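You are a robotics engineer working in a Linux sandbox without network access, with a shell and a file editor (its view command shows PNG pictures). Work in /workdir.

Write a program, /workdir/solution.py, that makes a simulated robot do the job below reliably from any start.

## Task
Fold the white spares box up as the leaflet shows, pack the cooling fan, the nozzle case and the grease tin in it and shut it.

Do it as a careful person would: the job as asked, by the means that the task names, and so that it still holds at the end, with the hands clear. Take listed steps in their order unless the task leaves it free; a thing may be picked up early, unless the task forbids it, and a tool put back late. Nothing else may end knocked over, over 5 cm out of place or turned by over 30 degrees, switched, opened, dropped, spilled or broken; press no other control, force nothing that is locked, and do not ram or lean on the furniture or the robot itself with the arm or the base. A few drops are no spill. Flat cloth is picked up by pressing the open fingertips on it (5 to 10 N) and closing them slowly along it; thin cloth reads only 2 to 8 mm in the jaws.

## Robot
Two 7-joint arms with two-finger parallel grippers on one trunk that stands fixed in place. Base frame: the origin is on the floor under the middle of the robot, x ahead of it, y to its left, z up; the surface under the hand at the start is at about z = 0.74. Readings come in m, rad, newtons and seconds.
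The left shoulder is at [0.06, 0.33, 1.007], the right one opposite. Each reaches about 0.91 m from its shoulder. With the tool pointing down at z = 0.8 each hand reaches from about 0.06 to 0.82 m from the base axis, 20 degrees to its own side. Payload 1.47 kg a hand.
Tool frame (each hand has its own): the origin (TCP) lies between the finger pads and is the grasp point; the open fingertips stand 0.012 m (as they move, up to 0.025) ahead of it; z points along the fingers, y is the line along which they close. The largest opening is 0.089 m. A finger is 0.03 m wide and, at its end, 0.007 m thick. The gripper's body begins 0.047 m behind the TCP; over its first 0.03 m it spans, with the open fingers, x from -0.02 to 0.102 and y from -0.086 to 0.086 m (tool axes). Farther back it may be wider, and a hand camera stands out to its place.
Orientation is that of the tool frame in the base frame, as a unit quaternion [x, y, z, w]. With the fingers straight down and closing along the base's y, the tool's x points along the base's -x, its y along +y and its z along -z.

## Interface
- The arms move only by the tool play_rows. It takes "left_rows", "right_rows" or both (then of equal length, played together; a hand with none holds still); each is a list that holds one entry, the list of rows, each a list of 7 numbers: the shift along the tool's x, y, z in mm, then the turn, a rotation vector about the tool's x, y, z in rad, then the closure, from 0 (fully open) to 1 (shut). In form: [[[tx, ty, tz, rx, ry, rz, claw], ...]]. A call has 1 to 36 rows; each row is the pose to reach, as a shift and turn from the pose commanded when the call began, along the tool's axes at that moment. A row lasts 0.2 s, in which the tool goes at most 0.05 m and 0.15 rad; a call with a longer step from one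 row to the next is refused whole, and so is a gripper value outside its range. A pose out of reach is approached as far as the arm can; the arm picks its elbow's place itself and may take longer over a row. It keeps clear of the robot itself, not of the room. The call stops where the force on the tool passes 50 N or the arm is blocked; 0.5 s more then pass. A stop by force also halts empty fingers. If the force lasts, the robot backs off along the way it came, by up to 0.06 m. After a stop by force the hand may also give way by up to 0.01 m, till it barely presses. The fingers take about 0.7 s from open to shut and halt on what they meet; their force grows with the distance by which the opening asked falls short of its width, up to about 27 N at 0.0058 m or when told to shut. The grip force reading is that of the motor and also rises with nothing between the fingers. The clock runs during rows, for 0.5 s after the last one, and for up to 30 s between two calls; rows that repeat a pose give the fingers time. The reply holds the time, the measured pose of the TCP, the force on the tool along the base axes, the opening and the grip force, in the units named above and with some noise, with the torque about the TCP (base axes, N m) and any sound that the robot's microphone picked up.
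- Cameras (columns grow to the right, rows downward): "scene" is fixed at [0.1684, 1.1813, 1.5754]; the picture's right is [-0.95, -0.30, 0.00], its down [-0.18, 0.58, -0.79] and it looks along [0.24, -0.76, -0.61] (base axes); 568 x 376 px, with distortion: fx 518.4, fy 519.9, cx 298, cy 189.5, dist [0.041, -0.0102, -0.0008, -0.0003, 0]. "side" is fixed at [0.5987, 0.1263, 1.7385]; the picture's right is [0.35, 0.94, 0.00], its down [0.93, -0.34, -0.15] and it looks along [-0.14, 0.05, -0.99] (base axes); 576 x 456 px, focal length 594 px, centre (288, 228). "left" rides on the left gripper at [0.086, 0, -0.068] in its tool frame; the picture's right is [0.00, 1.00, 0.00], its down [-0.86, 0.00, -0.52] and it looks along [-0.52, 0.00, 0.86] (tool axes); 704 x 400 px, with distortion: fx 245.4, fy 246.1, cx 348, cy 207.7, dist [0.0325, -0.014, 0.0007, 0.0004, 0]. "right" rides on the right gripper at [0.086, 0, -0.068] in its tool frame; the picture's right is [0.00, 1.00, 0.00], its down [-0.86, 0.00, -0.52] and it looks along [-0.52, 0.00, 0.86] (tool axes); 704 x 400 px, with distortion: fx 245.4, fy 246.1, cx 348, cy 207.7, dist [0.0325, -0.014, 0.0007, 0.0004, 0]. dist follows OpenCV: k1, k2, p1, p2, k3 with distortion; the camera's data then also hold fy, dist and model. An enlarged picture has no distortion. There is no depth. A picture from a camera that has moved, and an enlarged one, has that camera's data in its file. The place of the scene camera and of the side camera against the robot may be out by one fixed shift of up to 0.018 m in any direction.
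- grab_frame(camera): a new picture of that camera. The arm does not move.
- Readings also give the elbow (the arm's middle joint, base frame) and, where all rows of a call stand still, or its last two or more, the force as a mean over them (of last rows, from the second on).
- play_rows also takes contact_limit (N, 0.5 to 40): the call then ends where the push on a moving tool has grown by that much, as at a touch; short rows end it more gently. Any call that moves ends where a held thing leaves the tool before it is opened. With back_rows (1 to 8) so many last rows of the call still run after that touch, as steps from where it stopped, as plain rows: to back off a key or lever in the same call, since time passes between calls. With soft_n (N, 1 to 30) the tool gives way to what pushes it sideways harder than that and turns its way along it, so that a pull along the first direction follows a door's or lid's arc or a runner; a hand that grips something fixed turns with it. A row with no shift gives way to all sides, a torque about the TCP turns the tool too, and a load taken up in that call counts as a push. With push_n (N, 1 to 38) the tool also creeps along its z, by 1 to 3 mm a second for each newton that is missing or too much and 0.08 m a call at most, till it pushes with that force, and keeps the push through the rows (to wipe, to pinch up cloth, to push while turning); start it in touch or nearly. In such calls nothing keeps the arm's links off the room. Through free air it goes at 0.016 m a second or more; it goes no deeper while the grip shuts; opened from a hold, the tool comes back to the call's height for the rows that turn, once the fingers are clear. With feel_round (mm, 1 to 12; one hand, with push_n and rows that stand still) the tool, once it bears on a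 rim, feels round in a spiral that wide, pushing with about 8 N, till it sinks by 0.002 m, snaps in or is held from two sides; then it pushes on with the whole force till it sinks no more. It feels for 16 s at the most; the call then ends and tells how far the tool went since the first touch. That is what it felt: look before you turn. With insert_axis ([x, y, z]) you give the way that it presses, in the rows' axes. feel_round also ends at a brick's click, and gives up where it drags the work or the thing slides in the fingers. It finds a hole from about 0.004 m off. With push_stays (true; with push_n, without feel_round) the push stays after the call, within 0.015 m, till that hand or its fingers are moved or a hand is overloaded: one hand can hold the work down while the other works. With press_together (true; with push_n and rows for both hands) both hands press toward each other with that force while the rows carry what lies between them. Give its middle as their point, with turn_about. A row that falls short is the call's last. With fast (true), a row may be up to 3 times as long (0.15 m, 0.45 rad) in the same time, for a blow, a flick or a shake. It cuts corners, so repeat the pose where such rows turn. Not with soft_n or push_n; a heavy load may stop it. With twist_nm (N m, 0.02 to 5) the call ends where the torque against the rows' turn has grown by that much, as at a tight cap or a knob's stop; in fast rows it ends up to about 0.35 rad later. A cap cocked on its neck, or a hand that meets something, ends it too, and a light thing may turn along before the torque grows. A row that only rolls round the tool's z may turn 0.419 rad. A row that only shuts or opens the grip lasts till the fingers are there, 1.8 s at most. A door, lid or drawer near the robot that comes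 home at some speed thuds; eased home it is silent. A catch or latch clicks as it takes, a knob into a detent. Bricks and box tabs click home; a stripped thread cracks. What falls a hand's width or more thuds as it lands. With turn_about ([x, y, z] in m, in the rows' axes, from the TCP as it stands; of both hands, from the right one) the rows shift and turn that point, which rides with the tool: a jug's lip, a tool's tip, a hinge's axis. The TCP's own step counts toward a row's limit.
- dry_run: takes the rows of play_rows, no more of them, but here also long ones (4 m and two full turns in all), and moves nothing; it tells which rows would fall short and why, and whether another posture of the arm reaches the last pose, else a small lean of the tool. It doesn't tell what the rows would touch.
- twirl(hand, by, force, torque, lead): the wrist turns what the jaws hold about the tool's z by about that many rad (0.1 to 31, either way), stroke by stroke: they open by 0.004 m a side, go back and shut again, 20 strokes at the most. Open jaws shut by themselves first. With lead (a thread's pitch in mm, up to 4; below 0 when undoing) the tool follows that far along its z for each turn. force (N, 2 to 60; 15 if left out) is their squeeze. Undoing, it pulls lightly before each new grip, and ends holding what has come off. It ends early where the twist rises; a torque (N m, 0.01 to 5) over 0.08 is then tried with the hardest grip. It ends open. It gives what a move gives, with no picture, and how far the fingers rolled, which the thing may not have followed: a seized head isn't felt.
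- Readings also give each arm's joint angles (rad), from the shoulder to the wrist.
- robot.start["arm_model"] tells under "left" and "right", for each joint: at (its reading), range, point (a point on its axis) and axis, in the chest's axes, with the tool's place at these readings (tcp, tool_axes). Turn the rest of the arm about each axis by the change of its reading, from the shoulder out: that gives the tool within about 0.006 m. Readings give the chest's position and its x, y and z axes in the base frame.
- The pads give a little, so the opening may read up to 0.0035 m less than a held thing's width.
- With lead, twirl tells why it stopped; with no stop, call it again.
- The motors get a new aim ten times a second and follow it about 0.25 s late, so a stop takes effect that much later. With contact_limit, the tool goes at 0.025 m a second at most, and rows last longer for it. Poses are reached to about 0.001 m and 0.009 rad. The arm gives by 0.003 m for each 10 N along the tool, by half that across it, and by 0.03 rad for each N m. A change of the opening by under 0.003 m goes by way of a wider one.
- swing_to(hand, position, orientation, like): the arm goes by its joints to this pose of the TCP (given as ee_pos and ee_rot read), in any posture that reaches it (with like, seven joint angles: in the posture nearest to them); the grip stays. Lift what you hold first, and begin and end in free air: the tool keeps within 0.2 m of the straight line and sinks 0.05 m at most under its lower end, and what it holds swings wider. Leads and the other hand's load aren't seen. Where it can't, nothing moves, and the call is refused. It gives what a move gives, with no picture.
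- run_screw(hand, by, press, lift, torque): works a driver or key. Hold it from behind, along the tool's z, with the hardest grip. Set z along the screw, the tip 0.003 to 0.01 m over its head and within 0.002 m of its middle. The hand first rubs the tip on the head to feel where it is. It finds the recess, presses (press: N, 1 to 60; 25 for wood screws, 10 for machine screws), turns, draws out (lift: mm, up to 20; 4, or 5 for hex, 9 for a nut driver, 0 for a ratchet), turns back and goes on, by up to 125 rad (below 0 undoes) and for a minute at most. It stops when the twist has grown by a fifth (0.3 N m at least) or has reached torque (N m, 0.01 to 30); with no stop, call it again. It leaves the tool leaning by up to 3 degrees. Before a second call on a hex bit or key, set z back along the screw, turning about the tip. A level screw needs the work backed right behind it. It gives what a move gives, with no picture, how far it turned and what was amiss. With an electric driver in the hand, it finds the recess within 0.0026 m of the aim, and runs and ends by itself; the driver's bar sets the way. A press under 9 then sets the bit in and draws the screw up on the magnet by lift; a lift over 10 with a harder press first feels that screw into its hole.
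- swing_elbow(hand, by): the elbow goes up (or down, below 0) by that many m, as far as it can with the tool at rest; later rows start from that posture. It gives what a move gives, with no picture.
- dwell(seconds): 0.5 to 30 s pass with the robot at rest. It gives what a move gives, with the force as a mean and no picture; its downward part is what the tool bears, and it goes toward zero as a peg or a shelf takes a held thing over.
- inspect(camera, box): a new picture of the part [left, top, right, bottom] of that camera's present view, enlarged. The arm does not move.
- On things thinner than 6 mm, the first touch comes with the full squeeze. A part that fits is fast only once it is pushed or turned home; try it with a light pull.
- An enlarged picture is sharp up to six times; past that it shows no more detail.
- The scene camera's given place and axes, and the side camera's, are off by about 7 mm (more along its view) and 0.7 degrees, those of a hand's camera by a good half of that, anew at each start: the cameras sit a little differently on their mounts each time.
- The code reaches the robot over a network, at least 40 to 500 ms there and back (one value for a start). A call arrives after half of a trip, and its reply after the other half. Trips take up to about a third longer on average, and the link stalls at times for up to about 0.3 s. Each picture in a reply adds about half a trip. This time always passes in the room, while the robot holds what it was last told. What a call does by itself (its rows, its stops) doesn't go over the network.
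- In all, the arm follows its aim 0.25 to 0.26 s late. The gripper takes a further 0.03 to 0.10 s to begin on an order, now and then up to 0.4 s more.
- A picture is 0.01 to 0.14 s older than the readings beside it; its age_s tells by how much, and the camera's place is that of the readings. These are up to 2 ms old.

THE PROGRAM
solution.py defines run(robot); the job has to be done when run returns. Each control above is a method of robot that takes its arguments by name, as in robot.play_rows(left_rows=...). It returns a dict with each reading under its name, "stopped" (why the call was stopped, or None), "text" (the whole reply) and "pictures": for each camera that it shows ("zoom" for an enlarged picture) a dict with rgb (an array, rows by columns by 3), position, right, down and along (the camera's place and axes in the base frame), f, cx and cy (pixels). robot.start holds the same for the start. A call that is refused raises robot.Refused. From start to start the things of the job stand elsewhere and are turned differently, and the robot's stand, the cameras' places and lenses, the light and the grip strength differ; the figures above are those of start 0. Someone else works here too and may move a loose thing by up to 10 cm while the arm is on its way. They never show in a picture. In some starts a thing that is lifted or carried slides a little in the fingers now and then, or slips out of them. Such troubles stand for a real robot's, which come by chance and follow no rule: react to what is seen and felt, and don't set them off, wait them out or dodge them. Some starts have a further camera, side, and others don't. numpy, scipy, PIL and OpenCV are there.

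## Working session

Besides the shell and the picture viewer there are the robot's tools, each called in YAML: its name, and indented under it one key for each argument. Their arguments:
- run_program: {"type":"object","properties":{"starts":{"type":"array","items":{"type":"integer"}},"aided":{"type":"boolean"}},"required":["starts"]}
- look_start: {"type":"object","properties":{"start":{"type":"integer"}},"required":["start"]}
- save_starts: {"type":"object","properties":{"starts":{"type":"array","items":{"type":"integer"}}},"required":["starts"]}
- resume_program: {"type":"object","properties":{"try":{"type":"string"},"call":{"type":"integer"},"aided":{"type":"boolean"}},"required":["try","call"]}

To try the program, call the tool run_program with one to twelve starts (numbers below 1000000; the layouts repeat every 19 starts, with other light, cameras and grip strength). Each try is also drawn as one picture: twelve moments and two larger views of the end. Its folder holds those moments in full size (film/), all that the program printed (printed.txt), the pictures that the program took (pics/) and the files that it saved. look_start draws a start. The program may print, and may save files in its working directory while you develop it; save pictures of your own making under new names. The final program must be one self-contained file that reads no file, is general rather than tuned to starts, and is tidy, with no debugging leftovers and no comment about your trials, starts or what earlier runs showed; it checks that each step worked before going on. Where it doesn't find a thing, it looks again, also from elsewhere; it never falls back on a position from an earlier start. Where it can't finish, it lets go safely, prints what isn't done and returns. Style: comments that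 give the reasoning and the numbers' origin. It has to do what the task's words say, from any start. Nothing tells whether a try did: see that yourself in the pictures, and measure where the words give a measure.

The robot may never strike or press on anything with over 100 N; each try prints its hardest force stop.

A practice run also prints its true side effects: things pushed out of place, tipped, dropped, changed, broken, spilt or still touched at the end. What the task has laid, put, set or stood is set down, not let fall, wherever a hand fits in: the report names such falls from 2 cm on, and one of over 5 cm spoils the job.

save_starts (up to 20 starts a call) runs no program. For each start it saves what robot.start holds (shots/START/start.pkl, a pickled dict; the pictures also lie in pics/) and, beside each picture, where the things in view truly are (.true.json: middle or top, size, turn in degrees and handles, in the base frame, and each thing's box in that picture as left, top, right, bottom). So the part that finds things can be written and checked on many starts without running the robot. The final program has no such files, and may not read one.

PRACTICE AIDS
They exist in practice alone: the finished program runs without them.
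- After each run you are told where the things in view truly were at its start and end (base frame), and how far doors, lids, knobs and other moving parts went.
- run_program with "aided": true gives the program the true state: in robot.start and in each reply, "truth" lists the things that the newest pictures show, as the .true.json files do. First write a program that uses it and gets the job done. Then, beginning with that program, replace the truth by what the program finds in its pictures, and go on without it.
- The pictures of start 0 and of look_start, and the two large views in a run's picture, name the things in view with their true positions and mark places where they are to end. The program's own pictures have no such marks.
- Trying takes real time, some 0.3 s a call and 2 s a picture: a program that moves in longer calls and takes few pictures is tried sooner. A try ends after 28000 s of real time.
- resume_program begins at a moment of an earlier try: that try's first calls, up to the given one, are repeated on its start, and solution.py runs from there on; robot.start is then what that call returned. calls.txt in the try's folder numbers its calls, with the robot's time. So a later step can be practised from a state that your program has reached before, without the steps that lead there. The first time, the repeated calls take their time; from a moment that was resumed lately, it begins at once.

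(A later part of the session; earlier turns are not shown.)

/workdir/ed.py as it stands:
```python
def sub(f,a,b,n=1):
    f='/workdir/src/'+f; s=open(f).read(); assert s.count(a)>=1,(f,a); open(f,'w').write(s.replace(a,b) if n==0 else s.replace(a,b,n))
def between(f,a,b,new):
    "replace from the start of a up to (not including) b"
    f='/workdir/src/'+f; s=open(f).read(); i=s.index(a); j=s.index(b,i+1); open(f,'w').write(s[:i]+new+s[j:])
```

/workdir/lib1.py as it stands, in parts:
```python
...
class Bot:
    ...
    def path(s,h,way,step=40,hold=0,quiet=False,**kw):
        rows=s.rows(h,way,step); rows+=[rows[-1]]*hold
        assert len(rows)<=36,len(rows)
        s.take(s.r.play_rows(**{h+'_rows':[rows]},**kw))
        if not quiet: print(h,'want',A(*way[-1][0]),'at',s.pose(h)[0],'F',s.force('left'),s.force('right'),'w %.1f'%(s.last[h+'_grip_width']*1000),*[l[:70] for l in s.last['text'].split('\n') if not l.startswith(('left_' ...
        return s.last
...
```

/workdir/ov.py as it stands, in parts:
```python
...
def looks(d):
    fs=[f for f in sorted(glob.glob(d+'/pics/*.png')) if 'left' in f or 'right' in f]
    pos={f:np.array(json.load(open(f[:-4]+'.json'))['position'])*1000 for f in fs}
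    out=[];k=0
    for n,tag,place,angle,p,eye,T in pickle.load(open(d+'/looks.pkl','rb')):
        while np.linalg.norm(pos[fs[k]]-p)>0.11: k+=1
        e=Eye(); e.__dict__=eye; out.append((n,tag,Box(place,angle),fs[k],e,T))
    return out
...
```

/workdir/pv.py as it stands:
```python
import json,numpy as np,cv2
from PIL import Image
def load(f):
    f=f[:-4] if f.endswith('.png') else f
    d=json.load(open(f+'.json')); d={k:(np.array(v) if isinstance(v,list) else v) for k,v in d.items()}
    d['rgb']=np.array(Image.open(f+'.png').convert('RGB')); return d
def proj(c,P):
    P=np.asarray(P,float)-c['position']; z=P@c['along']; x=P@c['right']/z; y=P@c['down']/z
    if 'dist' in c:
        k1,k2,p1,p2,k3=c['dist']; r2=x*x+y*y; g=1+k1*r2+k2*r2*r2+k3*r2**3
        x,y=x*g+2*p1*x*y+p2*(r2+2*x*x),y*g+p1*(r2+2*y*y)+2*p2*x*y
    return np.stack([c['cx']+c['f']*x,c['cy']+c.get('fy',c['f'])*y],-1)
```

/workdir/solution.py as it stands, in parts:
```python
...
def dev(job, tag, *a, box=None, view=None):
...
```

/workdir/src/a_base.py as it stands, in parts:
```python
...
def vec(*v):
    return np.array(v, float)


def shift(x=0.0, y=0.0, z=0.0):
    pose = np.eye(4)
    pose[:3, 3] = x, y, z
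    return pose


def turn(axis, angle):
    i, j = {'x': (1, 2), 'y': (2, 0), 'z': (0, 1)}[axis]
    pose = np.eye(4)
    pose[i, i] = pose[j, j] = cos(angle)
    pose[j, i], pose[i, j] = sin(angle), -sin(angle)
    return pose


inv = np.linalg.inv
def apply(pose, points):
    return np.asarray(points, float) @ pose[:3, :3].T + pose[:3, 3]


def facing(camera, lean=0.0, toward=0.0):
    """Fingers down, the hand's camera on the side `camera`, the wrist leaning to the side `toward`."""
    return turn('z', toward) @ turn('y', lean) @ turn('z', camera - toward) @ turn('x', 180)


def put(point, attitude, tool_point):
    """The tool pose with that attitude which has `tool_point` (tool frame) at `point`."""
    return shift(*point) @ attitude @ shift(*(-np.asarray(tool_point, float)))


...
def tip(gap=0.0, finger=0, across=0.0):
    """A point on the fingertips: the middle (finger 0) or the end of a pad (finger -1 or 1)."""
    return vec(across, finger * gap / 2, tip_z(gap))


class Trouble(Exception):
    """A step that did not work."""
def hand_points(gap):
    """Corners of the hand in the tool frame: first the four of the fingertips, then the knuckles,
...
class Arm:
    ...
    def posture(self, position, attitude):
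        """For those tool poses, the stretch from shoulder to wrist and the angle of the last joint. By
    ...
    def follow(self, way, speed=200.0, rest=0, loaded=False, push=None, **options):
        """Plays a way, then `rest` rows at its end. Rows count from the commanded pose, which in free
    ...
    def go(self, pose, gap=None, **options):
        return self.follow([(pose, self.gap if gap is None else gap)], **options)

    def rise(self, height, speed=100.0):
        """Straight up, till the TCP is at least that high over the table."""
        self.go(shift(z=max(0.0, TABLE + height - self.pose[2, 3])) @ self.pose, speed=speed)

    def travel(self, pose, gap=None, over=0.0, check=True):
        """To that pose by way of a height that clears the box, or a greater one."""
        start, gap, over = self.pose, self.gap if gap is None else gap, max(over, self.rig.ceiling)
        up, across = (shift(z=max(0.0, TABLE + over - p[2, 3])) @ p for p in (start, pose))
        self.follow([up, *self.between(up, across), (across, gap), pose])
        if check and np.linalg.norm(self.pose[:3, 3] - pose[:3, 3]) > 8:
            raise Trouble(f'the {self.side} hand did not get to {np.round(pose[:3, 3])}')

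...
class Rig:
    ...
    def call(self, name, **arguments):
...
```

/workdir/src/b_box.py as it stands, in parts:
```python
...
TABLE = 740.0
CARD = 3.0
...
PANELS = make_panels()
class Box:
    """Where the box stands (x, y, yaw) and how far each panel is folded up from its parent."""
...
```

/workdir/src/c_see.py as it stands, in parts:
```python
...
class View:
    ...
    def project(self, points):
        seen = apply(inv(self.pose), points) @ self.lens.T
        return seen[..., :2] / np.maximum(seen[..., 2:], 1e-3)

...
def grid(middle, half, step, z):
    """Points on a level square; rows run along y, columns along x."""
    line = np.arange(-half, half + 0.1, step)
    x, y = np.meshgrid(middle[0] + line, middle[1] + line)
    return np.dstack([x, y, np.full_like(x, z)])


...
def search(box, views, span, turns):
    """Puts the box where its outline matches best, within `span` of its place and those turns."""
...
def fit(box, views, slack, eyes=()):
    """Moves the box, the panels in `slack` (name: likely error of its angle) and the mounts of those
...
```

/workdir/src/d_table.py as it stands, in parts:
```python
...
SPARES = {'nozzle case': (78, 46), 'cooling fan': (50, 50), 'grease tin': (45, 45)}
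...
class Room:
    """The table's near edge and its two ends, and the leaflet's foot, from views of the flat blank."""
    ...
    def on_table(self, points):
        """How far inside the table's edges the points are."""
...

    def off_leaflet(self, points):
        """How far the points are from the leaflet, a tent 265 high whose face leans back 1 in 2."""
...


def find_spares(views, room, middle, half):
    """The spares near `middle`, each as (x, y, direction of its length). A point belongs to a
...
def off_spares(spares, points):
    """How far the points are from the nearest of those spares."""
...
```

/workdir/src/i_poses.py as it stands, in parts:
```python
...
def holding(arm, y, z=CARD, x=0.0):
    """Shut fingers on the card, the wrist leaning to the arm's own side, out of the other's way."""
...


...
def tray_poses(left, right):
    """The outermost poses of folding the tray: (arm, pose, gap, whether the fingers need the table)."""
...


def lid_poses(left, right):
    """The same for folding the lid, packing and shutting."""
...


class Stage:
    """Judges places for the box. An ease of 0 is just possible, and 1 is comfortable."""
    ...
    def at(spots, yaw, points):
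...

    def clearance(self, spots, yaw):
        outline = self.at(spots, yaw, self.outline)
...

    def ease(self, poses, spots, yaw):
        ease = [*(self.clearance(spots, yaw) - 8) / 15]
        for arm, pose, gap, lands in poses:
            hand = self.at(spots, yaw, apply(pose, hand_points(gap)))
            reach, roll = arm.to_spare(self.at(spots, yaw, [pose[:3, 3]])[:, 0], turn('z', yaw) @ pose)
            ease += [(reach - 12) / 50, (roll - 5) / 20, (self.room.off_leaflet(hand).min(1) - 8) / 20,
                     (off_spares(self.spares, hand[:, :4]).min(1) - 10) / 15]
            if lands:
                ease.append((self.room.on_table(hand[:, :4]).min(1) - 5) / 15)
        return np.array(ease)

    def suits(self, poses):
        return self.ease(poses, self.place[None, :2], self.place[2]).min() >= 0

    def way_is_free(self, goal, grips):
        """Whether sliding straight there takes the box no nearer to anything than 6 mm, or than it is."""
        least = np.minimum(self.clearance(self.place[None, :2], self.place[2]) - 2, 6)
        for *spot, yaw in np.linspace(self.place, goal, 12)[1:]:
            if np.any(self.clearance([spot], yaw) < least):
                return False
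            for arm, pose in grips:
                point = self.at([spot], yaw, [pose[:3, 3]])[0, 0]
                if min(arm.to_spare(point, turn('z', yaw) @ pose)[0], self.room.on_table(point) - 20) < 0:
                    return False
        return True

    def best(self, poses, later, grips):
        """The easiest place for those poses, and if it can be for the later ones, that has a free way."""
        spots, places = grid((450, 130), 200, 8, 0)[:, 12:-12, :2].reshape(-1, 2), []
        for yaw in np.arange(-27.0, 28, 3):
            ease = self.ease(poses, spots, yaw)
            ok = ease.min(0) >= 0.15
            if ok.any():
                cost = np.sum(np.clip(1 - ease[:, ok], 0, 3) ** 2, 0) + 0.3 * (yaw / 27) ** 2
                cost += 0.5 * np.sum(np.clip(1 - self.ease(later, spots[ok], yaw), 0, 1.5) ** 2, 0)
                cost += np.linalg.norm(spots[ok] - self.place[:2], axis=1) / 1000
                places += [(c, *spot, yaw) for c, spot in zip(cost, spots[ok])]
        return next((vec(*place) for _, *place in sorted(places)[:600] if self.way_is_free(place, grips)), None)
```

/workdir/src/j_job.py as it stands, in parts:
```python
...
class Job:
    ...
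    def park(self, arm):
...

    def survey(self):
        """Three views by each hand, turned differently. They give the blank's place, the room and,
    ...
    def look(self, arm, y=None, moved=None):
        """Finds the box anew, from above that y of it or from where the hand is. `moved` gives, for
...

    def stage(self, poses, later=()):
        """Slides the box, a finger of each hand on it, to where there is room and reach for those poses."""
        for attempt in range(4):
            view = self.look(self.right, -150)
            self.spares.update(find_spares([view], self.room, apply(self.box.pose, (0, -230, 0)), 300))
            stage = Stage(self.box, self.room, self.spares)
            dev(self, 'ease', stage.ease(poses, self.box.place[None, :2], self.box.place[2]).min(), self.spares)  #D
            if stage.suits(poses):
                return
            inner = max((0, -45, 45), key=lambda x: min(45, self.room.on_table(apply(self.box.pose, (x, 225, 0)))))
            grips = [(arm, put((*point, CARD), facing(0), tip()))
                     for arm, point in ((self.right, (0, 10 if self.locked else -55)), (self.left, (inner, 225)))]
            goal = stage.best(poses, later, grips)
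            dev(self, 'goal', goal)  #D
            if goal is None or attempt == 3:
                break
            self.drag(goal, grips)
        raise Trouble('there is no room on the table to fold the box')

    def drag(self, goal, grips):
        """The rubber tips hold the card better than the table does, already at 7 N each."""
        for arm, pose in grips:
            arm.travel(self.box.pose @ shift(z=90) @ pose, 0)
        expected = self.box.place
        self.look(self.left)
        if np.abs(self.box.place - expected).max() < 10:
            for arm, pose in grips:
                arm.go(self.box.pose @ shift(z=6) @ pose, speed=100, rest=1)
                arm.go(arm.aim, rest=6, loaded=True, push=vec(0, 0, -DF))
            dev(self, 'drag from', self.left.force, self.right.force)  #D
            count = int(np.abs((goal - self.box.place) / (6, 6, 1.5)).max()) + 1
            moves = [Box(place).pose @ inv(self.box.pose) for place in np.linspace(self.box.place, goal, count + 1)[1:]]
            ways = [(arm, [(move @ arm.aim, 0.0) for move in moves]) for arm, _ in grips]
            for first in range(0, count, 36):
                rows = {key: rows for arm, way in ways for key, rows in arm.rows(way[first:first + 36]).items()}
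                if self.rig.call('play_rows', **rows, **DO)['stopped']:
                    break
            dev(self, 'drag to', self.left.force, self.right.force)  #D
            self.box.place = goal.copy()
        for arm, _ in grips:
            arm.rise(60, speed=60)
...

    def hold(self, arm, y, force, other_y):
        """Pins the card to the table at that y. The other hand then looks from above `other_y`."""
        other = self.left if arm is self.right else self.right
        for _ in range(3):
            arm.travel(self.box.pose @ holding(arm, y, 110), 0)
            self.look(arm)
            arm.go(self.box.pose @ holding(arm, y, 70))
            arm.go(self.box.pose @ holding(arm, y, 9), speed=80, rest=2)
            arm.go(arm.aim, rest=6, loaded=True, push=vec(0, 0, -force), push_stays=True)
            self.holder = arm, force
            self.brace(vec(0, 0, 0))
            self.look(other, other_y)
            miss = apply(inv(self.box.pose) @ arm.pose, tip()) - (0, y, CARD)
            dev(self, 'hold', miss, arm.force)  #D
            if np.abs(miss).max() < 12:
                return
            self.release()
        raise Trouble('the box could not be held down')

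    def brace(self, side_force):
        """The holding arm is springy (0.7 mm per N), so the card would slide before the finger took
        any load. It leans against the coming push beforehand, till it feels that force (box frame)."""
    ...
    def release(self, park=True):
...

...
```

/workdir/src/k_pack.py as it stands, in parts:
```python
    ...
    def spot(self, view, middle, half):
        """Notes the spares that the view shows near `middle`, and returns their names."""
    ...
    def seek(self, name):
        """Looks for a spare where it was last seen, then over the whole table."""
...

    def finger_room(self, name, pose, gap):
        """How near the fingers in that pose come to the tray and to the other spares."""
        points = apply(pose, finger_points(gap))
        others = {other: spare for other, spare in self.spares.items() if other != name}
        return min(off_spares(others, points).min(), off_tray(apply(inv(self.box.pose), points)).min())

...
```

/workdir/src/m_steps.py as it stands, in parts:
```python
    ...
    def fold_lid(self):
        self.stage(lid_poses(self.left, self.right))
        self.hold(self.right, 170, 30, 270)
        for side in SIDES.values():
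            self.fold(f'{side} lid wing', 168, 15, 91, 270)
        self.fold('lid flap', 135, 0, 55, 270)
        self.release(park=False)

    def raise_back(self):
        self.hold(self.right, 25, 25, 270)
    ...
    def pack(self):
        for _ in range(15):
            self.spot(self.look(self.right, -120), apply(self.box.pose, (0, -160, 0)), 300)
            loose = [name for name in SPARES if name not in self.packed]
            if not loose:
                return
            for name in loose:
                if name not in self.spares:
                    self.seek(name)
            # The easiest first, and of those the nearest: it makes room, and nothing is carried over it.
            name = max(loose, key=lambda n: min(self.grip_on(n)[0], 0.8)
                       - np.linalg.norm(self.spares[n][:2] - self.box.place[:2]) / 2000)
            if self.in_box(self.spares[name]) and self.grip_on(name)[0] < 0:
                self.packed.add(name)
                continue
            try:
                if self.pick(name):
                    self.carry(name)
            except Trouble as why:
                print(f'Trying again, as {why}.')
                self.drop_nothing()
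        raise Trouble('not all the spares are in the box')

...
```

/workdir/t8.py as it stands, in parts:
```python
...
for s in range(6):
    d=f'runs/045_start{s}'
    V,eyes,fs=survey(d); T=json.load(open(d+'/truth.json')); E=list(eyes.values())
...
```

resume_program:
  try: "047_start7"
  call: 17
  aided: true

```text
start 7: the program ran to its end; ended at 138 s after 52 calls; force stops 0; side effects: none; picture: runs/050_start7/film.png
truly, at the start (base frame, m): white spares box middle [0.358, 0.106, 0.741], turned -19.0 degrees; cooling fan middle [0.328, -0.163, 0.75], turned -169.0 degrees; white spares box inside top [0.359, 0.108, 0.743], turned -19.0 degrees; nozzle case middle [0.463, -0.193, 0.75], turned -66.0 degrees; grease tin middle [0.553, -0.102, 0.75], turned 126.0 degrees; white spares box right side middle [0.468, 0.067, 0.741], turned to 0.0 degrees (shut 90.0, open 0.0); white spares box back wall middle [0.394, 0.206, 0.741], turned to -0.0 degrees (shut 90.0, open 0.0); white spares box front wall middle [0.323, 0.006, 0.741], turned to -0.0 degrees (shut 90.0, open 0.0); white spares box left side middle [0.249, 0.145, 0.741], turned to 0.0 degrees (shut 90.0, open 0.0); white spares box wall top middle [0.314, -0.02, 0.741], turned to -0.0 degrees (shut 90.0, open 0.0); white spares box right back ear middle [0.503, 0.167, 0.741], turned to 0.0 degrees (shut 90.0, open 0.0); white spares box right front ear middle [0.432, -0.034, 0.741], turned to -0.0 degrees (shut 90.0, open 0.0); white spares box inner wall middle [0.304, -0.046, 0.741], turned to 0.0 degrees (shut 90.0, open 0.0); white spares box left back ear middle [0.284, 0.245, 0.741], turned to 0.0 degrees (shut 90.0, open 0.0); white spares box left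 front ear middle [0.213, 0.044, 0.741], turned to -0.0 degrees (shut 90.0, open 0.0); white spares box lid middle [0.427, 0.302, 0.741], turned to 0.0 degrees (shut 90.0, open 0.0)
truly, at the end (base frame, m): white spares box middle [0.397, 0.112, 0.741], turned -18.0 degrees; cooling fan middle [0.328, -0.163, 0.75], turned -169.0 degrees; white spares box inside top [0.397, 0.114, 0.743], turned -18.0 degrees; nozzle case middle [0.463, -0.193, 0.75], turned -66.0 degrees; grease tin middle [0.553, -0.102, 0.75], turned 126.0 degrees; white spares box front wall middle [0.364, 0.011, 0.742], turned to 0.0 degrees (shut 90.0, open 0.0); white spares box wall top middle [0.356, -0.016, 0.742], turned to 0.0 degrees (shut 90.0, open 0.0); white spares box inner wall middle [0.348, -0.042, 0.742], turned to 0.0 degrees (shut 90.0, open 0.0); white spares box left side middle [0.286, 0.147, 0.742], turned to 0.2 degrees (shut 90.0, open 0.0); white spares box left front ear middle [0.253, 0.045, 0.742], turned to -0.0 degrees (shut 90.0, open 0.0); white spares box right side middle [0.507, 0.077, 0.742], turned to 0.1 degrees (shut 90.0, open 0.0); white spares box right front ear middle [0.475, -0.026, 0.742], turned to -0.0 degrees (shut 90.0, open 0.0); white spares box back wall middle [0.429, 0.213, 0.741], turned to 0.0 degrees (shut 90.0, open 0.0); white spares box left back ear middle [0.318, 0.248, 0.742], turned to 0.1 degrees (shut 90.0, open 0.0); white spares box right back ear middle [0.539, 0.178, 0.742], turned to 0.1 degrees (shut 90.0, open 0.0); white spares box lid middle [0.46, 0.31, 0.741], turned to -0.0 degrees (shut 90.0, open 0.0)
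truly, parts that move: white spares box right side turns from 90 (shut) to 0 (open) degrees: 0 at the start, 0 to 0.1 on the way, 0.1 at the end; white spares box back wall turns from 90 (shut) to 0 (open) degrees: -0 at the start, -0 to -0 on the way, 0 at the end; white spares box front wall turns from 90 (shut) to 0 (open) degrees: -0 at the start, -0 to 0.2 on the way, 0 at the end; white spares box left side turns from 90 (shut) to 0 (open) degrees: 0 at the start, 0 to 0.2 on the way, 0.2 at the end; white spares box wall top turns from 90 (shut) to 0 (open) degrees: -0 at the start, -0 to -0 on the way, 0 at the end; white spares box right back ear turns from 90 (shut) to 0 (open) degrees: 0 at the start, 0 to 0.1 on the way, 0.1 at the end; white spares box right front ear turns from 90 (shut) to 0 (open) degrees: -0 at the start, -0 to -0 on the way, -0 at the end; white spares box inner wall turns from 90 (shut) to 0 (open) degrees: 0 at the start, 0 to 0 on the way, 0 at the end
```

```bash
cd /workdir; d=$(ls -d runs/050*); grep variant $d/log.txt
```

```text
variant shut slow hand [38.8  0.3  0. ] box [31.  0.] [-0.5 -2.6  8. ] [-3.2  0.9  7.9]
variant open hand [-37.8  -2.    0. ] box [-27.   2.] [-1.4 -1.3  7. ] [ 3.7 -0.2  6.7]
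variant open tilt hand [39.1 -1.  -0.1] box [30. -3.] [-1.3 -2.2  8.1] [-2.8  0.   6.9]
variant shut tilt hand [-35.7  -1.5   0.3] box [-26.   0.] [-2.1 -3.1  8. ] [3.  0.4 6.6]
variant light hand [39.9 -1.6  0.1] box [22.  0.] [-1.2 -1.4  3.5] [-1.4  0.5  3.4]
variant open full hand [-37.2  -0.8  -0.4] box [-27.   2.] [-1.9 -1.2  8.1] [3.1 0.4 6.4]
variant gap 20 hand [38.1  0.9  0.3] box [31.  0.] [-1.4 -4.2  8.8] [-3.5 -0.6  8.5]
```

```bash
cd /workdir; python - <<'E'
from ed import *
between('i_poses.py','    def ease(self','    def way_is_free','''    def ease(self, poses, spots, yaw):
        ease = [*(self.clearance(spots, yaw) - 8) / 15]
        for arm, pose, gap, lands in poses:
            hand = self.at(spots, yaw, apply(pose, hand_points(gap)))
            stretch, roll = arm.posture(self.at(spots, yaw, [pose[:3, 3]])[:, 0], turn('z', yaw) @ pose)
            longest = 600 if lands and not gap else 630  # pinning the card down takes a less stretched arm
            ease += [(longest - stretch) / 50, (stretch - 170) / 50, (180 - abs(roll)) / 20,
                     (self.room.off_leaflet(hand).min(1) - 8) / 20, (off_spares(self.spares, hand[:, :4]).min(1) - 10) / 15]
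            if lands:
                ease.append((self.room.on_table(hand[:, :4]).min(1) - 5) / 15)
        return np.array(ease)

    def cost(self, poses, later, spots, yaw):
        """Grows as an ease falls short of 1, and steeply near 0. The later poses count less, since
        the box can be moved again for them."""
        ease = self.ease(poses, spots, yaw)
        cost = np.sum(np.clip(1 - ease, 0, None) ** 2 + 30 * np.clip(0.25 - ease, 0, None) ** 2, 0) + 0.3 * (yaw / 27) ** 2
        return cost + 0.3 * np.sum(np.clip(1 - self.ease(later, spots, yaw), 0, 1.5) ** 2, 0)

''')
s=open('src/i_poses.py').read(); i=s.index('    def best(self')
open('src/i_poses.py','w').write(s[:i]+'''    def better(self, poses, later, grips):
        """The easiest place that has a free way, or None if no place is much easier than the present one."""
        limit = self.cost(poses, later, self.place[None, :2], self.place[2])[0] - 0.6
        if limit < 0.3:
            return None
        spots, places = grid((450, 130), 200, 8, 0)[:, 12:-12, :2].reshape(-1, 2), []
        for yaw in np.arange(-27.0, 28, 3):
            free = spots[self.clearance(spots, yaw).min(0) > 6]
            cost = self.cost(poses, later, free, yaw) + np.linalg.norm(free - self.place[:2], axis=1) / 1000
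            places += [(c, *spot, yaw) for c, spot in zip(cost, free) if c < limit]
        return next((vec(*place) for _, *place in sorted(places)[:600] if self.way_is_free(place, grips)), None)
''')
between('j_job.py','    def stage(','    def hold(','''    def stage(self, poses, later=()):
        """Slides the box, a finger of each hand on it, to where there is room and reach for those poses."""
        for attempt in range(9):
            self.spot(self.look(self.right, -150), apply(self.box.pose, (0, -230, 0)), 300)
            stage = Stage(self.box, self.room, self.spares)
            inner = max((0, -45, 45), key=lambda x: min(45, self.room.on_table(apply(self.box.pose, (x, 225, 0)))))
            grips = [(arm, put((*point, CARD), facing(0), tip()))
                     for arm, point in ((self.left, (inner, 225)), (self.right, (0, 10 if self.locked else -55)))]
            goal = stage.better(poses, later, grips)
            dev(self, 'ease', stage.ease(poses, self.box.place[None, :2], self.box.place[2]).min(), 'goal', goal)  #D
            if goal is None or attempt == 8:
                break
            try:
                self.drag(goal, grips)
            except Trouble as why:
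                print(f'The slide was cut short, as {why}.')
            for arm, _ in grips:
                arm.rise(110, speed=80)
        if attempt:
            self.park(self.left)
        if stage.ease(poses, self.box.place[None, :2], self.box.place[2]).min() < -0.4:
            raise Trouble('there is no room on the table to fold the box')

    def drag(self, goal, grips):
        """The fingers hold the card little better than the table does, so it follows them only
        about two thirds of the way, and they go a little beyond the goal."""
        for arm, pose in grips:
            arm.travel(self.box.pose @ shift(z=90) @ pose, 0)
        start = self.box.place
        self.look(self.right)
        if np.abs(self.box.place - start).max() > 10:
            return
        for arm, pose in grips:
            arm.go(self.box.pose @ shift(z=6) @ pose, speed=100, rest=1)
            arm.go(arm.aim, rest=6, loaded=True, push=vec(0, 0, -13))
        move = 1.15 * (goal - start)
        move /= max(1, *np.abs(move) / (100, 100, 24))
        count = int(np.abs(move / (5, 5, 1.2)).max()) + 1
        moves = [Box(place).pose @ inv(Box(start).pose) for place in np.linspace(start, start + move, count + 1)[1:]]
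        rows = {key: rows for arm, _ in grips for key, rows in arm.rows([(step @ arm.aim, 0.0) for step in moves]).items()}
        self.rig.call('play_rows', **rows)
        dev(self, 'drag to', self.left.force, self.right.force)  #D
        self.box.place = start + 0.6 * move

''')
between('j_job.py',"            arm.go(self.box.pose @ holding(arm, y, 70))","            miss = apply(",'''            self.holder = arm, force
            try:
                arm.follow([self.box.pose @ holding(arm, y, height) for height in (70, 9)], speed=80, rest=2)
                arm.go(arm.aim, rest=6, loaded=True, push=vec(0, 0, -force), push_stays=True)
                self.brace(vec(0, 0, 0))
            except Trouble as why:
                print(f'Trying again more lightly, as {why}.')
                force *= 0.8
                self.release(park=False)
                continue
            self.look(other, other_y)
''')
sub('j_job.py','''                return
            self.release()
        raise Trouble('the box could''','''                return
            self.release(park=False)
        raise Trouble('the box could''')
E
cat > t9.py <<'E'
exec(open('lib.py').read()); import sys,os
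def states():
    if not os.path.exists('v/rooms.pkl'): pickle.dump({},open('v/rooms.pkl','wb'))
    out=pickle.load(open('v/rooms.pkl','rb'))
    for d in sorted(glob.glob('runs/04[5-9]_*')+glob.glob('runs/0[5-9]*')):
        k=int(d.split('start')[1])%19
        if k in out: continue
        if d.startswith('runs/045'):
            views,eyes,fs=survey(d);box=Box((480,150,0));search(box,views,320,np.arange(-180,180,3));fit(box,views,{},tuple(eyes.values()));room=Room(views,box)
            out[k]=(box.place,room.__dict__,find_spares(views,room,(500,-30),390))
        elif os.path.exists(d+'/state_fold_sides.pkl'):
            s=pickle.load(open(d+'/state_fold_sides.pkl','rb'));out[k]=(s['box'][0],s['room'],s['spares'])
    pickle.dump(out,open('v/rooms.pkl','wb'));return out
names=['far','near','roll','leaf','spare']
def worst(st,poses):
    e=st.ease(poses,st.place[None,:2],st.place[2])[:,0];lab=['o-leaf','o-spare']
    for i,p in enumerate(poses): lab+=[f'{i}{n}' for n in names+['table']*bool(p[3])]
    return ' '.join('%s %.1f'%(lab[i],e[i]) for i in np.argsort(e)[:3] if e[i]<0.9)
for k,(place,rd,spares) in sorted(states().items()):
    if len(sys.argv)>1 and str(k) not in sys.argv: continue
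    room=Room.__new__(Room);room.__dict__=rd;box=Box(place);s=f'{k} {place} n{len(spares)}';t=time.time()
    for locked,(poses,later) in enumerate(((tray_poses(L,Rr),lid_poses(L,Rr)),(lid_poses(L,Rr),()))):
        if locked: box.angle.update({n:90. for n in PANELS if 'side' in n or 'ear' in n or n in('front wall','wall top','inner wall')})
        inner=max((0,-45,45),key=lambda x:min(45,room.on_table(apply(box.pose,(x,225,0)))))
        grips=[(arm,put((*p,CARD),facing(0),tip())) for arm,p in((L,(inner,225)),(Rr,(0,10 if locked else -55)))]
        g=Stage(box,room,spares).better(poses,later,grips)
        if g is not None: box.place=g
        s+=f' -> {g} [{worst(Stage(box,room,spares),poses)}]'
    print(s,'%.0fs'%(time.time()-t),flush=True)
E
python t9.py
```

```text
0 [536.  269.7  13.5] n3 -> [458. 250. -18.] [6roll 0.3 o-spare 0.5 3table 0.7] -> [410. 154. -12.] [0far 0.7 o-spare 0.9] 20s
1 [414.4 173.5 -18.1] n3 -> [450. 138.   3.] [5near 0.6] -> None [4near 0.4 5leaf 0.6 0far 0.7] 11s
2 [405.8 211.5  20.6] n3 -> [418. 330. -24.] [3near 0.3 6roll 0.3 8far 0.5] -> None [0far -2.4 3far -1.7 1far -1.1] 21s
3 [534.2  32.6   7.8] n3 -> None [8far 0.5] -> None [] 0s
4 [468.2 117.   38.5] n3 -> [466. 130.  -9.] [3table 0.9] -> None [0far 0.5 3far 0.8] 13s
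5 [568.4 -21.2  -0.9] n3 -> [522.  18.   0.] [] -> None [] 19s
7 [359.1 105.4 -19.6] n3 -> [418.  98. -12.] [5near 0.6 4leaf 0.8] -> None [] 11s
11 [422.    7.6   0.5] n3 -> [402.  26.  -6.] [] -> None [4near 0.3 5leaf 0.8] 11s
13 [369.8 271.6 -35.6] n3 -> [450. 242.  -9.] [8far 0.5 3near 0.5 5near 0.7] -> [442. 122.  -6.] [] 18s
16 [370.  208.2  16.7] n2 -> [466.  -6.  12.] [4leaf 0.9] -> None [4near 0.7] 7s
```

```bash
cd /workdir; grep -m2 ease runs/047_start16/log.txt | cut -c1-250; python - <<'E'
import sys; sys.argv=['',' ']
exec(open('t9.py').read())
place,rd,spares=states()[2]; room=Room.__new__(Room);room.__dict__=rd;print(spares,room.leaflet[:2],room.leaflet_ends,room.edges[0][:2])
for p in((420,200,0),(410,200,-9),(400,220,-15),(420,250,-15),(400,180,-9),(390,180,0)):
    st=Stage(Box(p),room,spares);print(p,worst(st,tray_poses(L,Rr)),'|',worst(st,lid_poses(L,Rr)))
E
```

```text
19 t49 ease 0.5 {'cooling fan': array([ 296. , -161.2,   90. ]), 'grease tin': array([250.7, -42.8, 180. ])} 
{'nozzle case': array([ 512.8, -135. ,  143.1]), 'cooling fan': array([242.4, -19.8,  53.1]), 'grease tin': array([333.5, -69.8,  90. ])} [[  1.    0.2   0.  538.3]
 [ -0.2   1.    0.  -99.8]] [151.7 576. ] [[  1.    0.    0.  199.5]
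 [  0.    1.    0.    0. ]]
(420, 200, 0) 5near -0.2 4leaf -0.0 8leaf 0.2 | 0far -0.1 3far 0.2 o-leaf 0.3
(410, 200, -9) 5near -0.2 3near 0.0 4leaf 0.2 | 0far -0.0 3far 0.4
(400, 220, -15) 3near -0.3 5near -0.1 6roll 0.3 | 0far -0.3 3far 0.2 5leaf 0.5
(420, 250, -15) 3near -0.0 4leaf 0.0 6roll 0.3 | 0far -1.0 3far -0.5 5leaf -0.2
(400, 180, -9) 5near -0.3 3near -0.0 4leaf 0.5 | 0far 0.4 4near 0.7 3far 0.8
(390, 180, 0) 5near -0.8 3near -0.1 | 4near -0.3 0far 0.6 3far 0.9
```

```bash
cd /workdir; python - <<'E'
from ed import *
sub('i_poses.py','(stretch - 170) / 50','(stretch - 150) / 60')
sub('j_job.py','(0, 10 if self.locked else -55)','(0, -45)')
sub('j_job.py','''            stage = Stage(self.box, self.room, self.spares)
''','''            self.seek_all()
            stage = Stage(self.box, self.room, self.spares)
''')
sub('m_steps.py','''            for name in loose:
                if name not in self.spares:
                    self.seek(name)
''','''            self.seek_all()
''')
sub('k_pack.py','''    def finger_room(''','''    def seek_all(self):
        for name in SPARES:
            if name not in self.spares:
                self.seek(name)

    def finger_room(''')
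E
sed -i 's/(0,10 if locked else -55)/(0,-45)/' t9.py; python t9.py 0 2 13
python - <<'E'
exec(open('lib.py').read())
from ov import looks
ims=[]
for d in ('047_start16','047_start13','047_start3','047_start7'):
    n,tag,box,f,e,T=looks('runs/'+d)[0]; v=View(load(f),e); row=[]
    for name in SPARES:
        if name not in T: row.append(np.zeros((240,240,3),np.uint8)); continue
        c=np.array(T[name]['centre'])*1000; P=grid(c,60,0.5,TABLE+16)[:240,:240]; px=v.project(P).astype(np.float32)
        im=cv2.undistort(load(f)['rgb'],v.lens,load(f)['dist']); row.append(cv2.remap(im,px[...,0],px[...,1],cv2.INTER_CUBIC)[...,::-1])
        q=v.project(grid(c,15,2,TABLE+18)); print(d,name,[np.nanpercentile(v.at(q,k),[10,50,90]).round(2).tolist() for k in range(3)])
    ims.append(np.vstack(row))
cv2.imwrite('v/a.png',np.hstack(ims))
E
```

```text
0 [536.  269.7  13.5] n3 -> None [8far -2.4 0far 0.2 4leaf 0.8] -> [410. 154. -12.] [0far 0.7 o-spare 0.9] 20s
2 [405.8 211.5  20.6] n3 -> [402. 170. -12.] [5near 0.2 4leaf 0.3 3near 0.4] -> None [0far 0.5 5leaf 0.6] 8s
13 [369.8 271.6 -35.6] n3 -> [442. 242.  -9.] [8far 0.6 3near 0.7 5near 0.7] -> [442. 122.  -3.] [] 13s
047_start16 nozzle case [[nan, nan, nan], [nan, nan, nan], [nan, nan, nan]]
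047_start16 cooling fan [[nan, nan, nan], [nan, nan, nan], [nan, nan, nan]]
047_start16 grease tin [[0.93, 1.83, 2.12], [0.34, 0.88, 1.1], [-2.17, -1.88, -0.76]]
047_start13 nozzle case [[-1.82, -1.75, -0.81], [-0.66, -0.65, -0.44], [-0.14, -0.03, -0.01]]
047_start13 cooling fan [[nan, nan, nan], [nan, nan, nan], [nan, nan, nan]]
047_start13 grease tin [[0.77, 1.07, 1.27], [0.26, 0.37, 0.47], [-0.89, -0.58, -0.17]]
047_start3 nozzle case [[-1.65, -1.48, -0.21], [-0.64, -0.62, -0.24], [-0.17, -0.04, 0.04]]
047_start3 cooling fan [[-0.04, 0.31, 0.43], [-0.06, 0.06, 0.12], [-2.95, -1.78, -1.02]]
047_start3 grease tin [[0.94, 1.66, 1.79], [0.36, 0.75, 0.84], [-1.44, -1.33, -0.43]]
047_start7 nozzle case [[-1.2, -0.9, -0.28], [-0.59, -0.53, -0.24], [-0.06, 0.02, 0.06]]
047_start7 cooling fan [[0.13, 0.43, 0.51], [0.02, 0.11, 0.16], [-2.16, -1.34, -0.74]]
047_start7 grease tin [[1.03, 1.59, 1.81], [0.42, 0.73, 0.87], [-1.52, -1.33, -0.57]]
numpy/lib/_nanfunctions_impl.py:1406: RuntimeWarning: All-NaN slice encountered
  return _nanquantile_unchecked(
```

View /workdir/v/a.png

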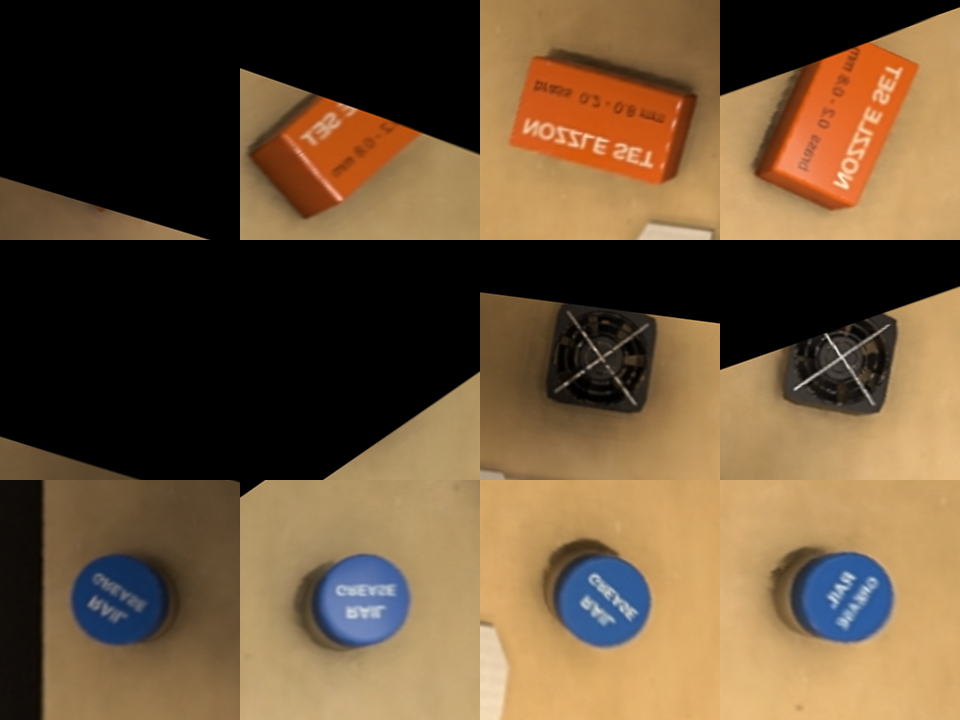

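```bash
cd /workdir && ls && wc -l src/* && cat mk.py && cat src/a_base.py
```

```text
__pycache__
ed.py
kin.py
lib.py
lib0.py
lib1.py
mk.py
mk.sh
mont.py
old
ov.py
pics
pv.py
runs
shots
solution.py
src
start0
t1.py
t10.py
t11.py
t2.py
t3.py
t4.py
t5.py
t6.py
t7.py
t8.py
t9.py
truth_dump.py
v
x_drag.txt
  260 src/a_base.py
  102 src/b_box.py
  174 src/c_see.py
   99 src/d_table.py
   48 src/dev.txt
  206 src/i_poses.py
  374 src/j_job.py
  217 src/k_pack.py
   95 src/m_steps.py
   20 src/z_run.py
 1595 total
"""mk.py final | mk.py [from=runs/X:step] [last=step] [extra=file]"""
import sys,glob,base64,py_compile,pickle
a=dict(x.split('=') for x in sys.argv[1:] if '=' in x)
s=''.join(open(f).read() for f in sorted(glob.glob('/workdir/src/*.py')))
if 'final' in sys.argv: s=''.join(l for l in s.splitlines(True) if not l.rstrip().endswith('#D'))
else:
    s+=open('/workdir/src/dev.txt').read()
    if 'from' in a:
        d,n=a['from'].split(':'); b=open(f'{d}/state_{n}.pkl','rb').read()
        s+=f"MODEL={pickle.load(open('/workdir/shots/11/start.pkl','rb'))['arm_model']!r}\nFIRST={a.get('first',n)!r}\nSTATE={base64.b64encode(b)!r}\n"; print('resume at call',pickle.loads(b)['n'])
    if 'last' in a: s+=f"LAST={a['last']!r}\n"
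    if 'extra' in a: s+=open(a['extra']).read()
open('/workdir/solution.py','w').write(s); py_compile.compile('/workdir/solution.py',doraise=True); print(len(s.splitlines()),'lines')
import cv2
import numpy as np
from scipy.ndimage import gaussian_filter1d, map_coordinates
from scipy.optimize import least_squares, minimize
from scipy.spatial.transform import Rotation

# ---------------------------------------------------------------------------------------------
# Poses. Lengths are in mm and angles in degrees throughout; a pose is a 4 x 4 matrix.
# ---------------------------------------------------------------------------------------------


def sin(a):
    return np.sin(np.radians(a))


def cos(a):
    return np.cos(np.radians(a))


def vec(*v):
    return np.array(v, float)


def shift(x=0.0, y=0.0, z=0.0):
    pose = np.eye(4)
    pose[:3, 3] = x, y, z
    return pose


def turn(axis, angle):
    i, j = {'x': (1, 2), 'y': (2, 0), 'z': (0, 1)}[axis]
    pose = np.eye(4)
    pose[i, i] = pose[j, j] = cos(angle)
    pose[j, i], pose[i, j] = sin(angle), -sin(angle)
    return pose


inv = np.linalg.inv


def apply(pose, points):
    return np.asarray(points, float) @ pose[:3, :3].T + pose[:3, 3]


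def facing(camera, lean=0.0, toward=0.0):
    """Fingers down, the hand's camera on the side `camera`, the wrist leaning to the side `toward`."""
    return turn('z', toward) @ turn('y', lean) @ turn('z', camera - toward) @ turn('x', 180)


def put(point, attitude, tool_point):
    """The tool pose with that attitude which has `tool_point` (tool frame) at `point`."""
    return shift(*point) @ attitude @ shift(*(-np.asarray(tool_point, float)))


# ---------------------------------------------------------------------------------------------
# The arms
# ---------------------------------------------------------------------------------------------
OPEN = 89.0


def tip_z(gap):
    """How far the fingertips stand ahead of the TCP: they swing from 25 (shut) to 12 (open)."""
    return np.interp(gap, np.linspace(0, OPEN, 5), [25.0, 24.5, 22.3, 18.3, 12.0])


def tip(gap=0.0, finger=0, across=0.0):
    """A point on the fingertips: the middle (finger 0) or the end of a pad (finger -1 or 1)."""
    return vec(across, finger * gap / 2, tip_z(gap))


class Trouble(Exception):
    """A step that did not work."""


def hand_points(gap):
    """Corners of the hand in the tool frame: first the four of the fingertips, then the knuckles,
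    the camera and the wrist."""
    return np.array([(x, y * (gap / 2 + 7), tip_z(gap)) for x in (-15, 15) for y in (-1, 1)]
                    + [(x, y * (gap * 0.4 + 51), -50) for x in (-20, 20) for y in (-1, 1)]
                    + [(110, y, -68) for y in (-25, 25)]
                    + [(60 * cos(a), 60 * sin(a), z) for a in range(0, 360, 90) for z in (-120, -250)])


def finger_hull(gap, finger):
    """Corners that enclose one finger as the hand's camera sees it, in the tool frame."""
    return np.array([(x, finger * y, z) for x in (-15, 15) for y, z in (
        (gap / 2, tip_z(gap)), (gap / 2 + 7, tip_z(gap)), (gap / 2, -15), (0.42 * gap + 17, -35), (0.3 * gap, -35))])


class Arm:
    def __init__(self, rig, side):
        self.rig, self.side = rig, side
        self.sign = 1 if side == 'left' else -1
        self.shoulder = vec(60, 330 * self.sign, 1007)
        self.model = rig.last['arm_model'][side]
        self.aim, self.gap = self.pose, OPEN
        self.eye = Eye()

    def reading(self, name):
        return np.array(self.rig.last[f'{self.side}_{name}'], float)

    @property
    def pose(self):
        pose = shift(*self.reading('ee_pos') * 1000)
        pose[:3, :3] = Rotation.from_quat(self.reading('ee_rot')).as_matrix()
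        return pose

    @property
    def force(self):
        return self.reading('ft_force')

    @property
    def width(self):
        return float(self.reading('grip_width')) * 1000

    def posture(self, position, attitude):
        """For those tool poses, the stretch from shoulder to wrist and the angle of the last joint. By
        the arm's model the wrist's bend lies 247 behind the TCP and 76 toward the shoulder, and the
        last joint is at 0 with the camera pointing away from the shoulder."""
        back = self.shoulder - (position - 247 * attitude[:3, 2])
        along = back @ attitude[:3, 2]
        across = np.sqrt(np.sum(back ** 2, -1) - along ** 2)
        return np.hypot(along, across - 76), np.degrees(np.arctan2(back @ attitude[:3, 1], -back @ attitude[:3, 0]))

    def to_spare(self, position, attitude):
        """How far those poses are from the full stretch of 649 and from the last joint's stop at 175."""
        stretch, roll = self.posture(position, attitude)
        return 649 - stretch, 175 - abs(roll)

    def between(self, start, goal):
        """A pose halfway, turned the way round that keeps the last joint off its stop."""
        roll = self.posture(goal[:3, 3], goal)[1] - self.posture(start[:3, 3], start)[1]
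        pose = start @ turn('z', roll / 2)
        pose[:3, 3] = (start[:3, 3] + goal[:3, 3]) / 2
        return [pose] if abs(roll) > 100 else []

    def steps(self, way, speed):
        """Cuts a way (poses, or pairs of pose and finger gap) into rows of 0.2 s; speed in mm/s."""
        out, here, gap = [], self.aim, self.gap
        for item in way:
            goal, new_gap = item if isinstance(item, tuple) else (item, gap)
            move = inv(here) @ goal
            spin = Rotation.from_matrix(move[:3, :3]).as_rotvec()
            angle = np.linalg.norm(spin)
            n = int(np.ceil(max(1, np.linalg.norm(move[:3, 3]) / (0.2 * speed) - 1e-6, angle / 0.13)))
            for k in np.arange(1, n + 1) / n:
                part = shift(*move[:3, 3] * k)
                part[:3, :3] = Rotation.from_rotvec(spin * k).as_matrix()
                out.append((here @ part, gap + (new_gap - gap) * k))
            here, gap = goal, new_gap
        return out

    def rows(self, steps):
        """Those steps as rows from the present aim, which then moves on to their end."""
        rows = []
        for pose, gap in steps:
            move = inv(self.aim) @ pose
            spin = Rotation.from_matrix(move[:3, :3]).as_rotvec()
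            rows.append([float(v) for v in (*move[:3, 3], *spin, np.clip(1 - gap / OPEN, 0, 1))])
        self.aim, self.gap = steps[-1]
        return {f'{self.side}_rows': [rows]}

    def follow(self, way, speed=200.0, rest=0, loaded=False, push=None, **options):
        """Plays a way, then `rest` rows at its end. Rows count from the commanded pose, which in free
        air is the measured one; `loaded` carries on from the last aim, so that a preload stays. `push`
        is a force (base frame) that the tool keeps up meanwhile. Returns whether it ended at a touch."""
        if not loaded:
            self.aim = self.pose
        steps = self.steps(way, speed)
        steps += steps[-1:] * rest
        for first in range(0, len(steps), 36):
            if push is not None:
                size = float(np.linalg.norm(push))
                options.update(push_n=size, insert_axis=[float(v) for v in self.aim[:3, :3].T @ push / size])
            stopped = self.rig.call('play_rows', **self.rows(steps[first:first + 36]), **options)['stopped']
            if stopped:
                self.aim = self.pose
                if 'contact_limit' in options:
                    return True
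                raise Trouble(f'the {self.side} hand was {stopped}')
        return False

    def go(self, pose, gap=None, **options):
        return self.follow([(pose, self.gap if gap is None else gap)], **options)

    def rise(self, height, speed=100.0):
        """Straight up, till the TCP is at least that high over the table."""
        self.go(shift(z=max(0.0, TABLE + height - self.pose[2, 3])) @ self.pose, speed=speed)

    def travel(self, pose, gap=None, over=0.0, check=True):
        """To that pose by way of a height that clears the box, or a greater one."""
        start, gap, over = self.pose, self.gap if gap is None else gap, max(over, self.rig.ceiling)
        up, across = (shift(z=max(0.0, TABLE + over - p[2, 3])) @ p for p in (start, pose))
        self.follow([up, *self.between(up, across), (across, gap), pose])
        if check and np.linalg.norm(self.pose[:3, 3] - pose[:3, 3]) > 8:
            raise Trouble(f'the {self.side} hand did not get to {np.round(pose[:3, 3])}')

    def joints_for(self, pose, inward):
        """Joint angles for that pose, with the elbow swung inward from the top by that angle."""
        model, chest = self.model, vec(0, 0, self.shoulder[2])
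        tool = shift(*vec(*model['tcp']) * 1000 + chest)
        tool[:3, :3] = np.transpose(model['tool_axes'])

        def misses(angles):
            moved, points = np.eye(4), []
            for angle, at, point, axis in zip(angles, model['at'], np.array(model['point']) * 1000 + chest, model['axis']):
                points.append(apply(moved, point))
                spin = np.eye(4)
                spin[:3, :3] = Rotation.from_rotvec(vec(*axis) * (angle - at)).as_matrix()
                moved = moved @ shift(*point) @ spin @ shift(*-point)
            error, upper, whole = inv(pose) @ moved @ tool, points[3] - points[0], points[5] - points[0]
            side = np.cross(whole, (0, 0, self.sign))
            swing = np.arctan2(upper @ side, upper @ np.cross(side, whole) * self.sign / np.linalg.norm(whole))
            return np.r_[error[:3, 3] / 200, Rotation.from_matrix(error[:3, :3]).as_rotvec(), swing - np.radians(inward)]

        out = pose[:3, 3] - self.shoulder
        bearing, roll = -self.sign * np.degrees(np.arctan2(out[1], out[0])), -self.sign * self.posture(pose[:3, 3], pose)[1]
        guess = vec(bearing, 20, 0, 120, 0, 60, roll) + inward * vec(2, 0.3, -2, 0, 1, 0, -1)
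        return least_squares(misses, np.radians(guess), xtol=1e-4).x

    def swing(self, pose, inward=0.0):
        """By the joints to a pose high over the table, into the posture with that swing of the elbow."""
        like = self.joints_for(pose, inward)
        if np.abs(like - self.reading('joint angles')).max() > 0.3 or np.linalg.norm((pose - self.pose)[:3, 3]) > 8:
            self.rig.call('swing_to', hand=self.side, position=[float(v) for v in pose[:3, 3] / 1000], like=list(like),
                          orientation=[float(v) for v in Rotation.from_matrix(pose[:3, :3]).as_quat()])
            self.aim = self.pose

    def perch(self, pose, over=0.0):
        """To a high pose, and there into the working posture. With the elbow straight up the forearm
        would be nearly in line with a hand that is down at the table, and would have to spin half
        round for a slight tilt of the fingers; 35 degrees inward keeps the wrist well bent."""
        self.travel(pose, over=over, check=False)
        try:
            self.swing(pose, 35)
        except Trouble as why:
            print(f'The {self.side} elbow stays where it is, as {why}.')

    def view(self):
        picture = self.rig.call('grab_frame', camera=self.side)['pictures'][self.side]
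        return View(picture, self.eye, [apply(self.pose, finger_hull(self.width, finger)) for finger in (-1, 1)])


class Rig:
    def __init__(self, robot):
        self.robot, self.last = robot, robot.start
        self.left, self.right = Arm(self, 'left'), Arm(self, 'right')
        self.clicks = 0
        self.ceiling = 100.0  # a TCP this high clears the box

    def call(self, name, **arguments):
        try:
            reply = getattr(self.robot, name)(**arguments)
        except self.robot.Refused as why:
            raise Trouble(f'{name} was refused: {why}') from why
        dev_call(self, name, arguments, reply)  #D
        if 'left_ee_pos' in reply:
            self.last = reply
        self.clicks += sum(line.count('click') for line in reply['text'].splitlines() if line.startswith('heard'))
        return reply
```

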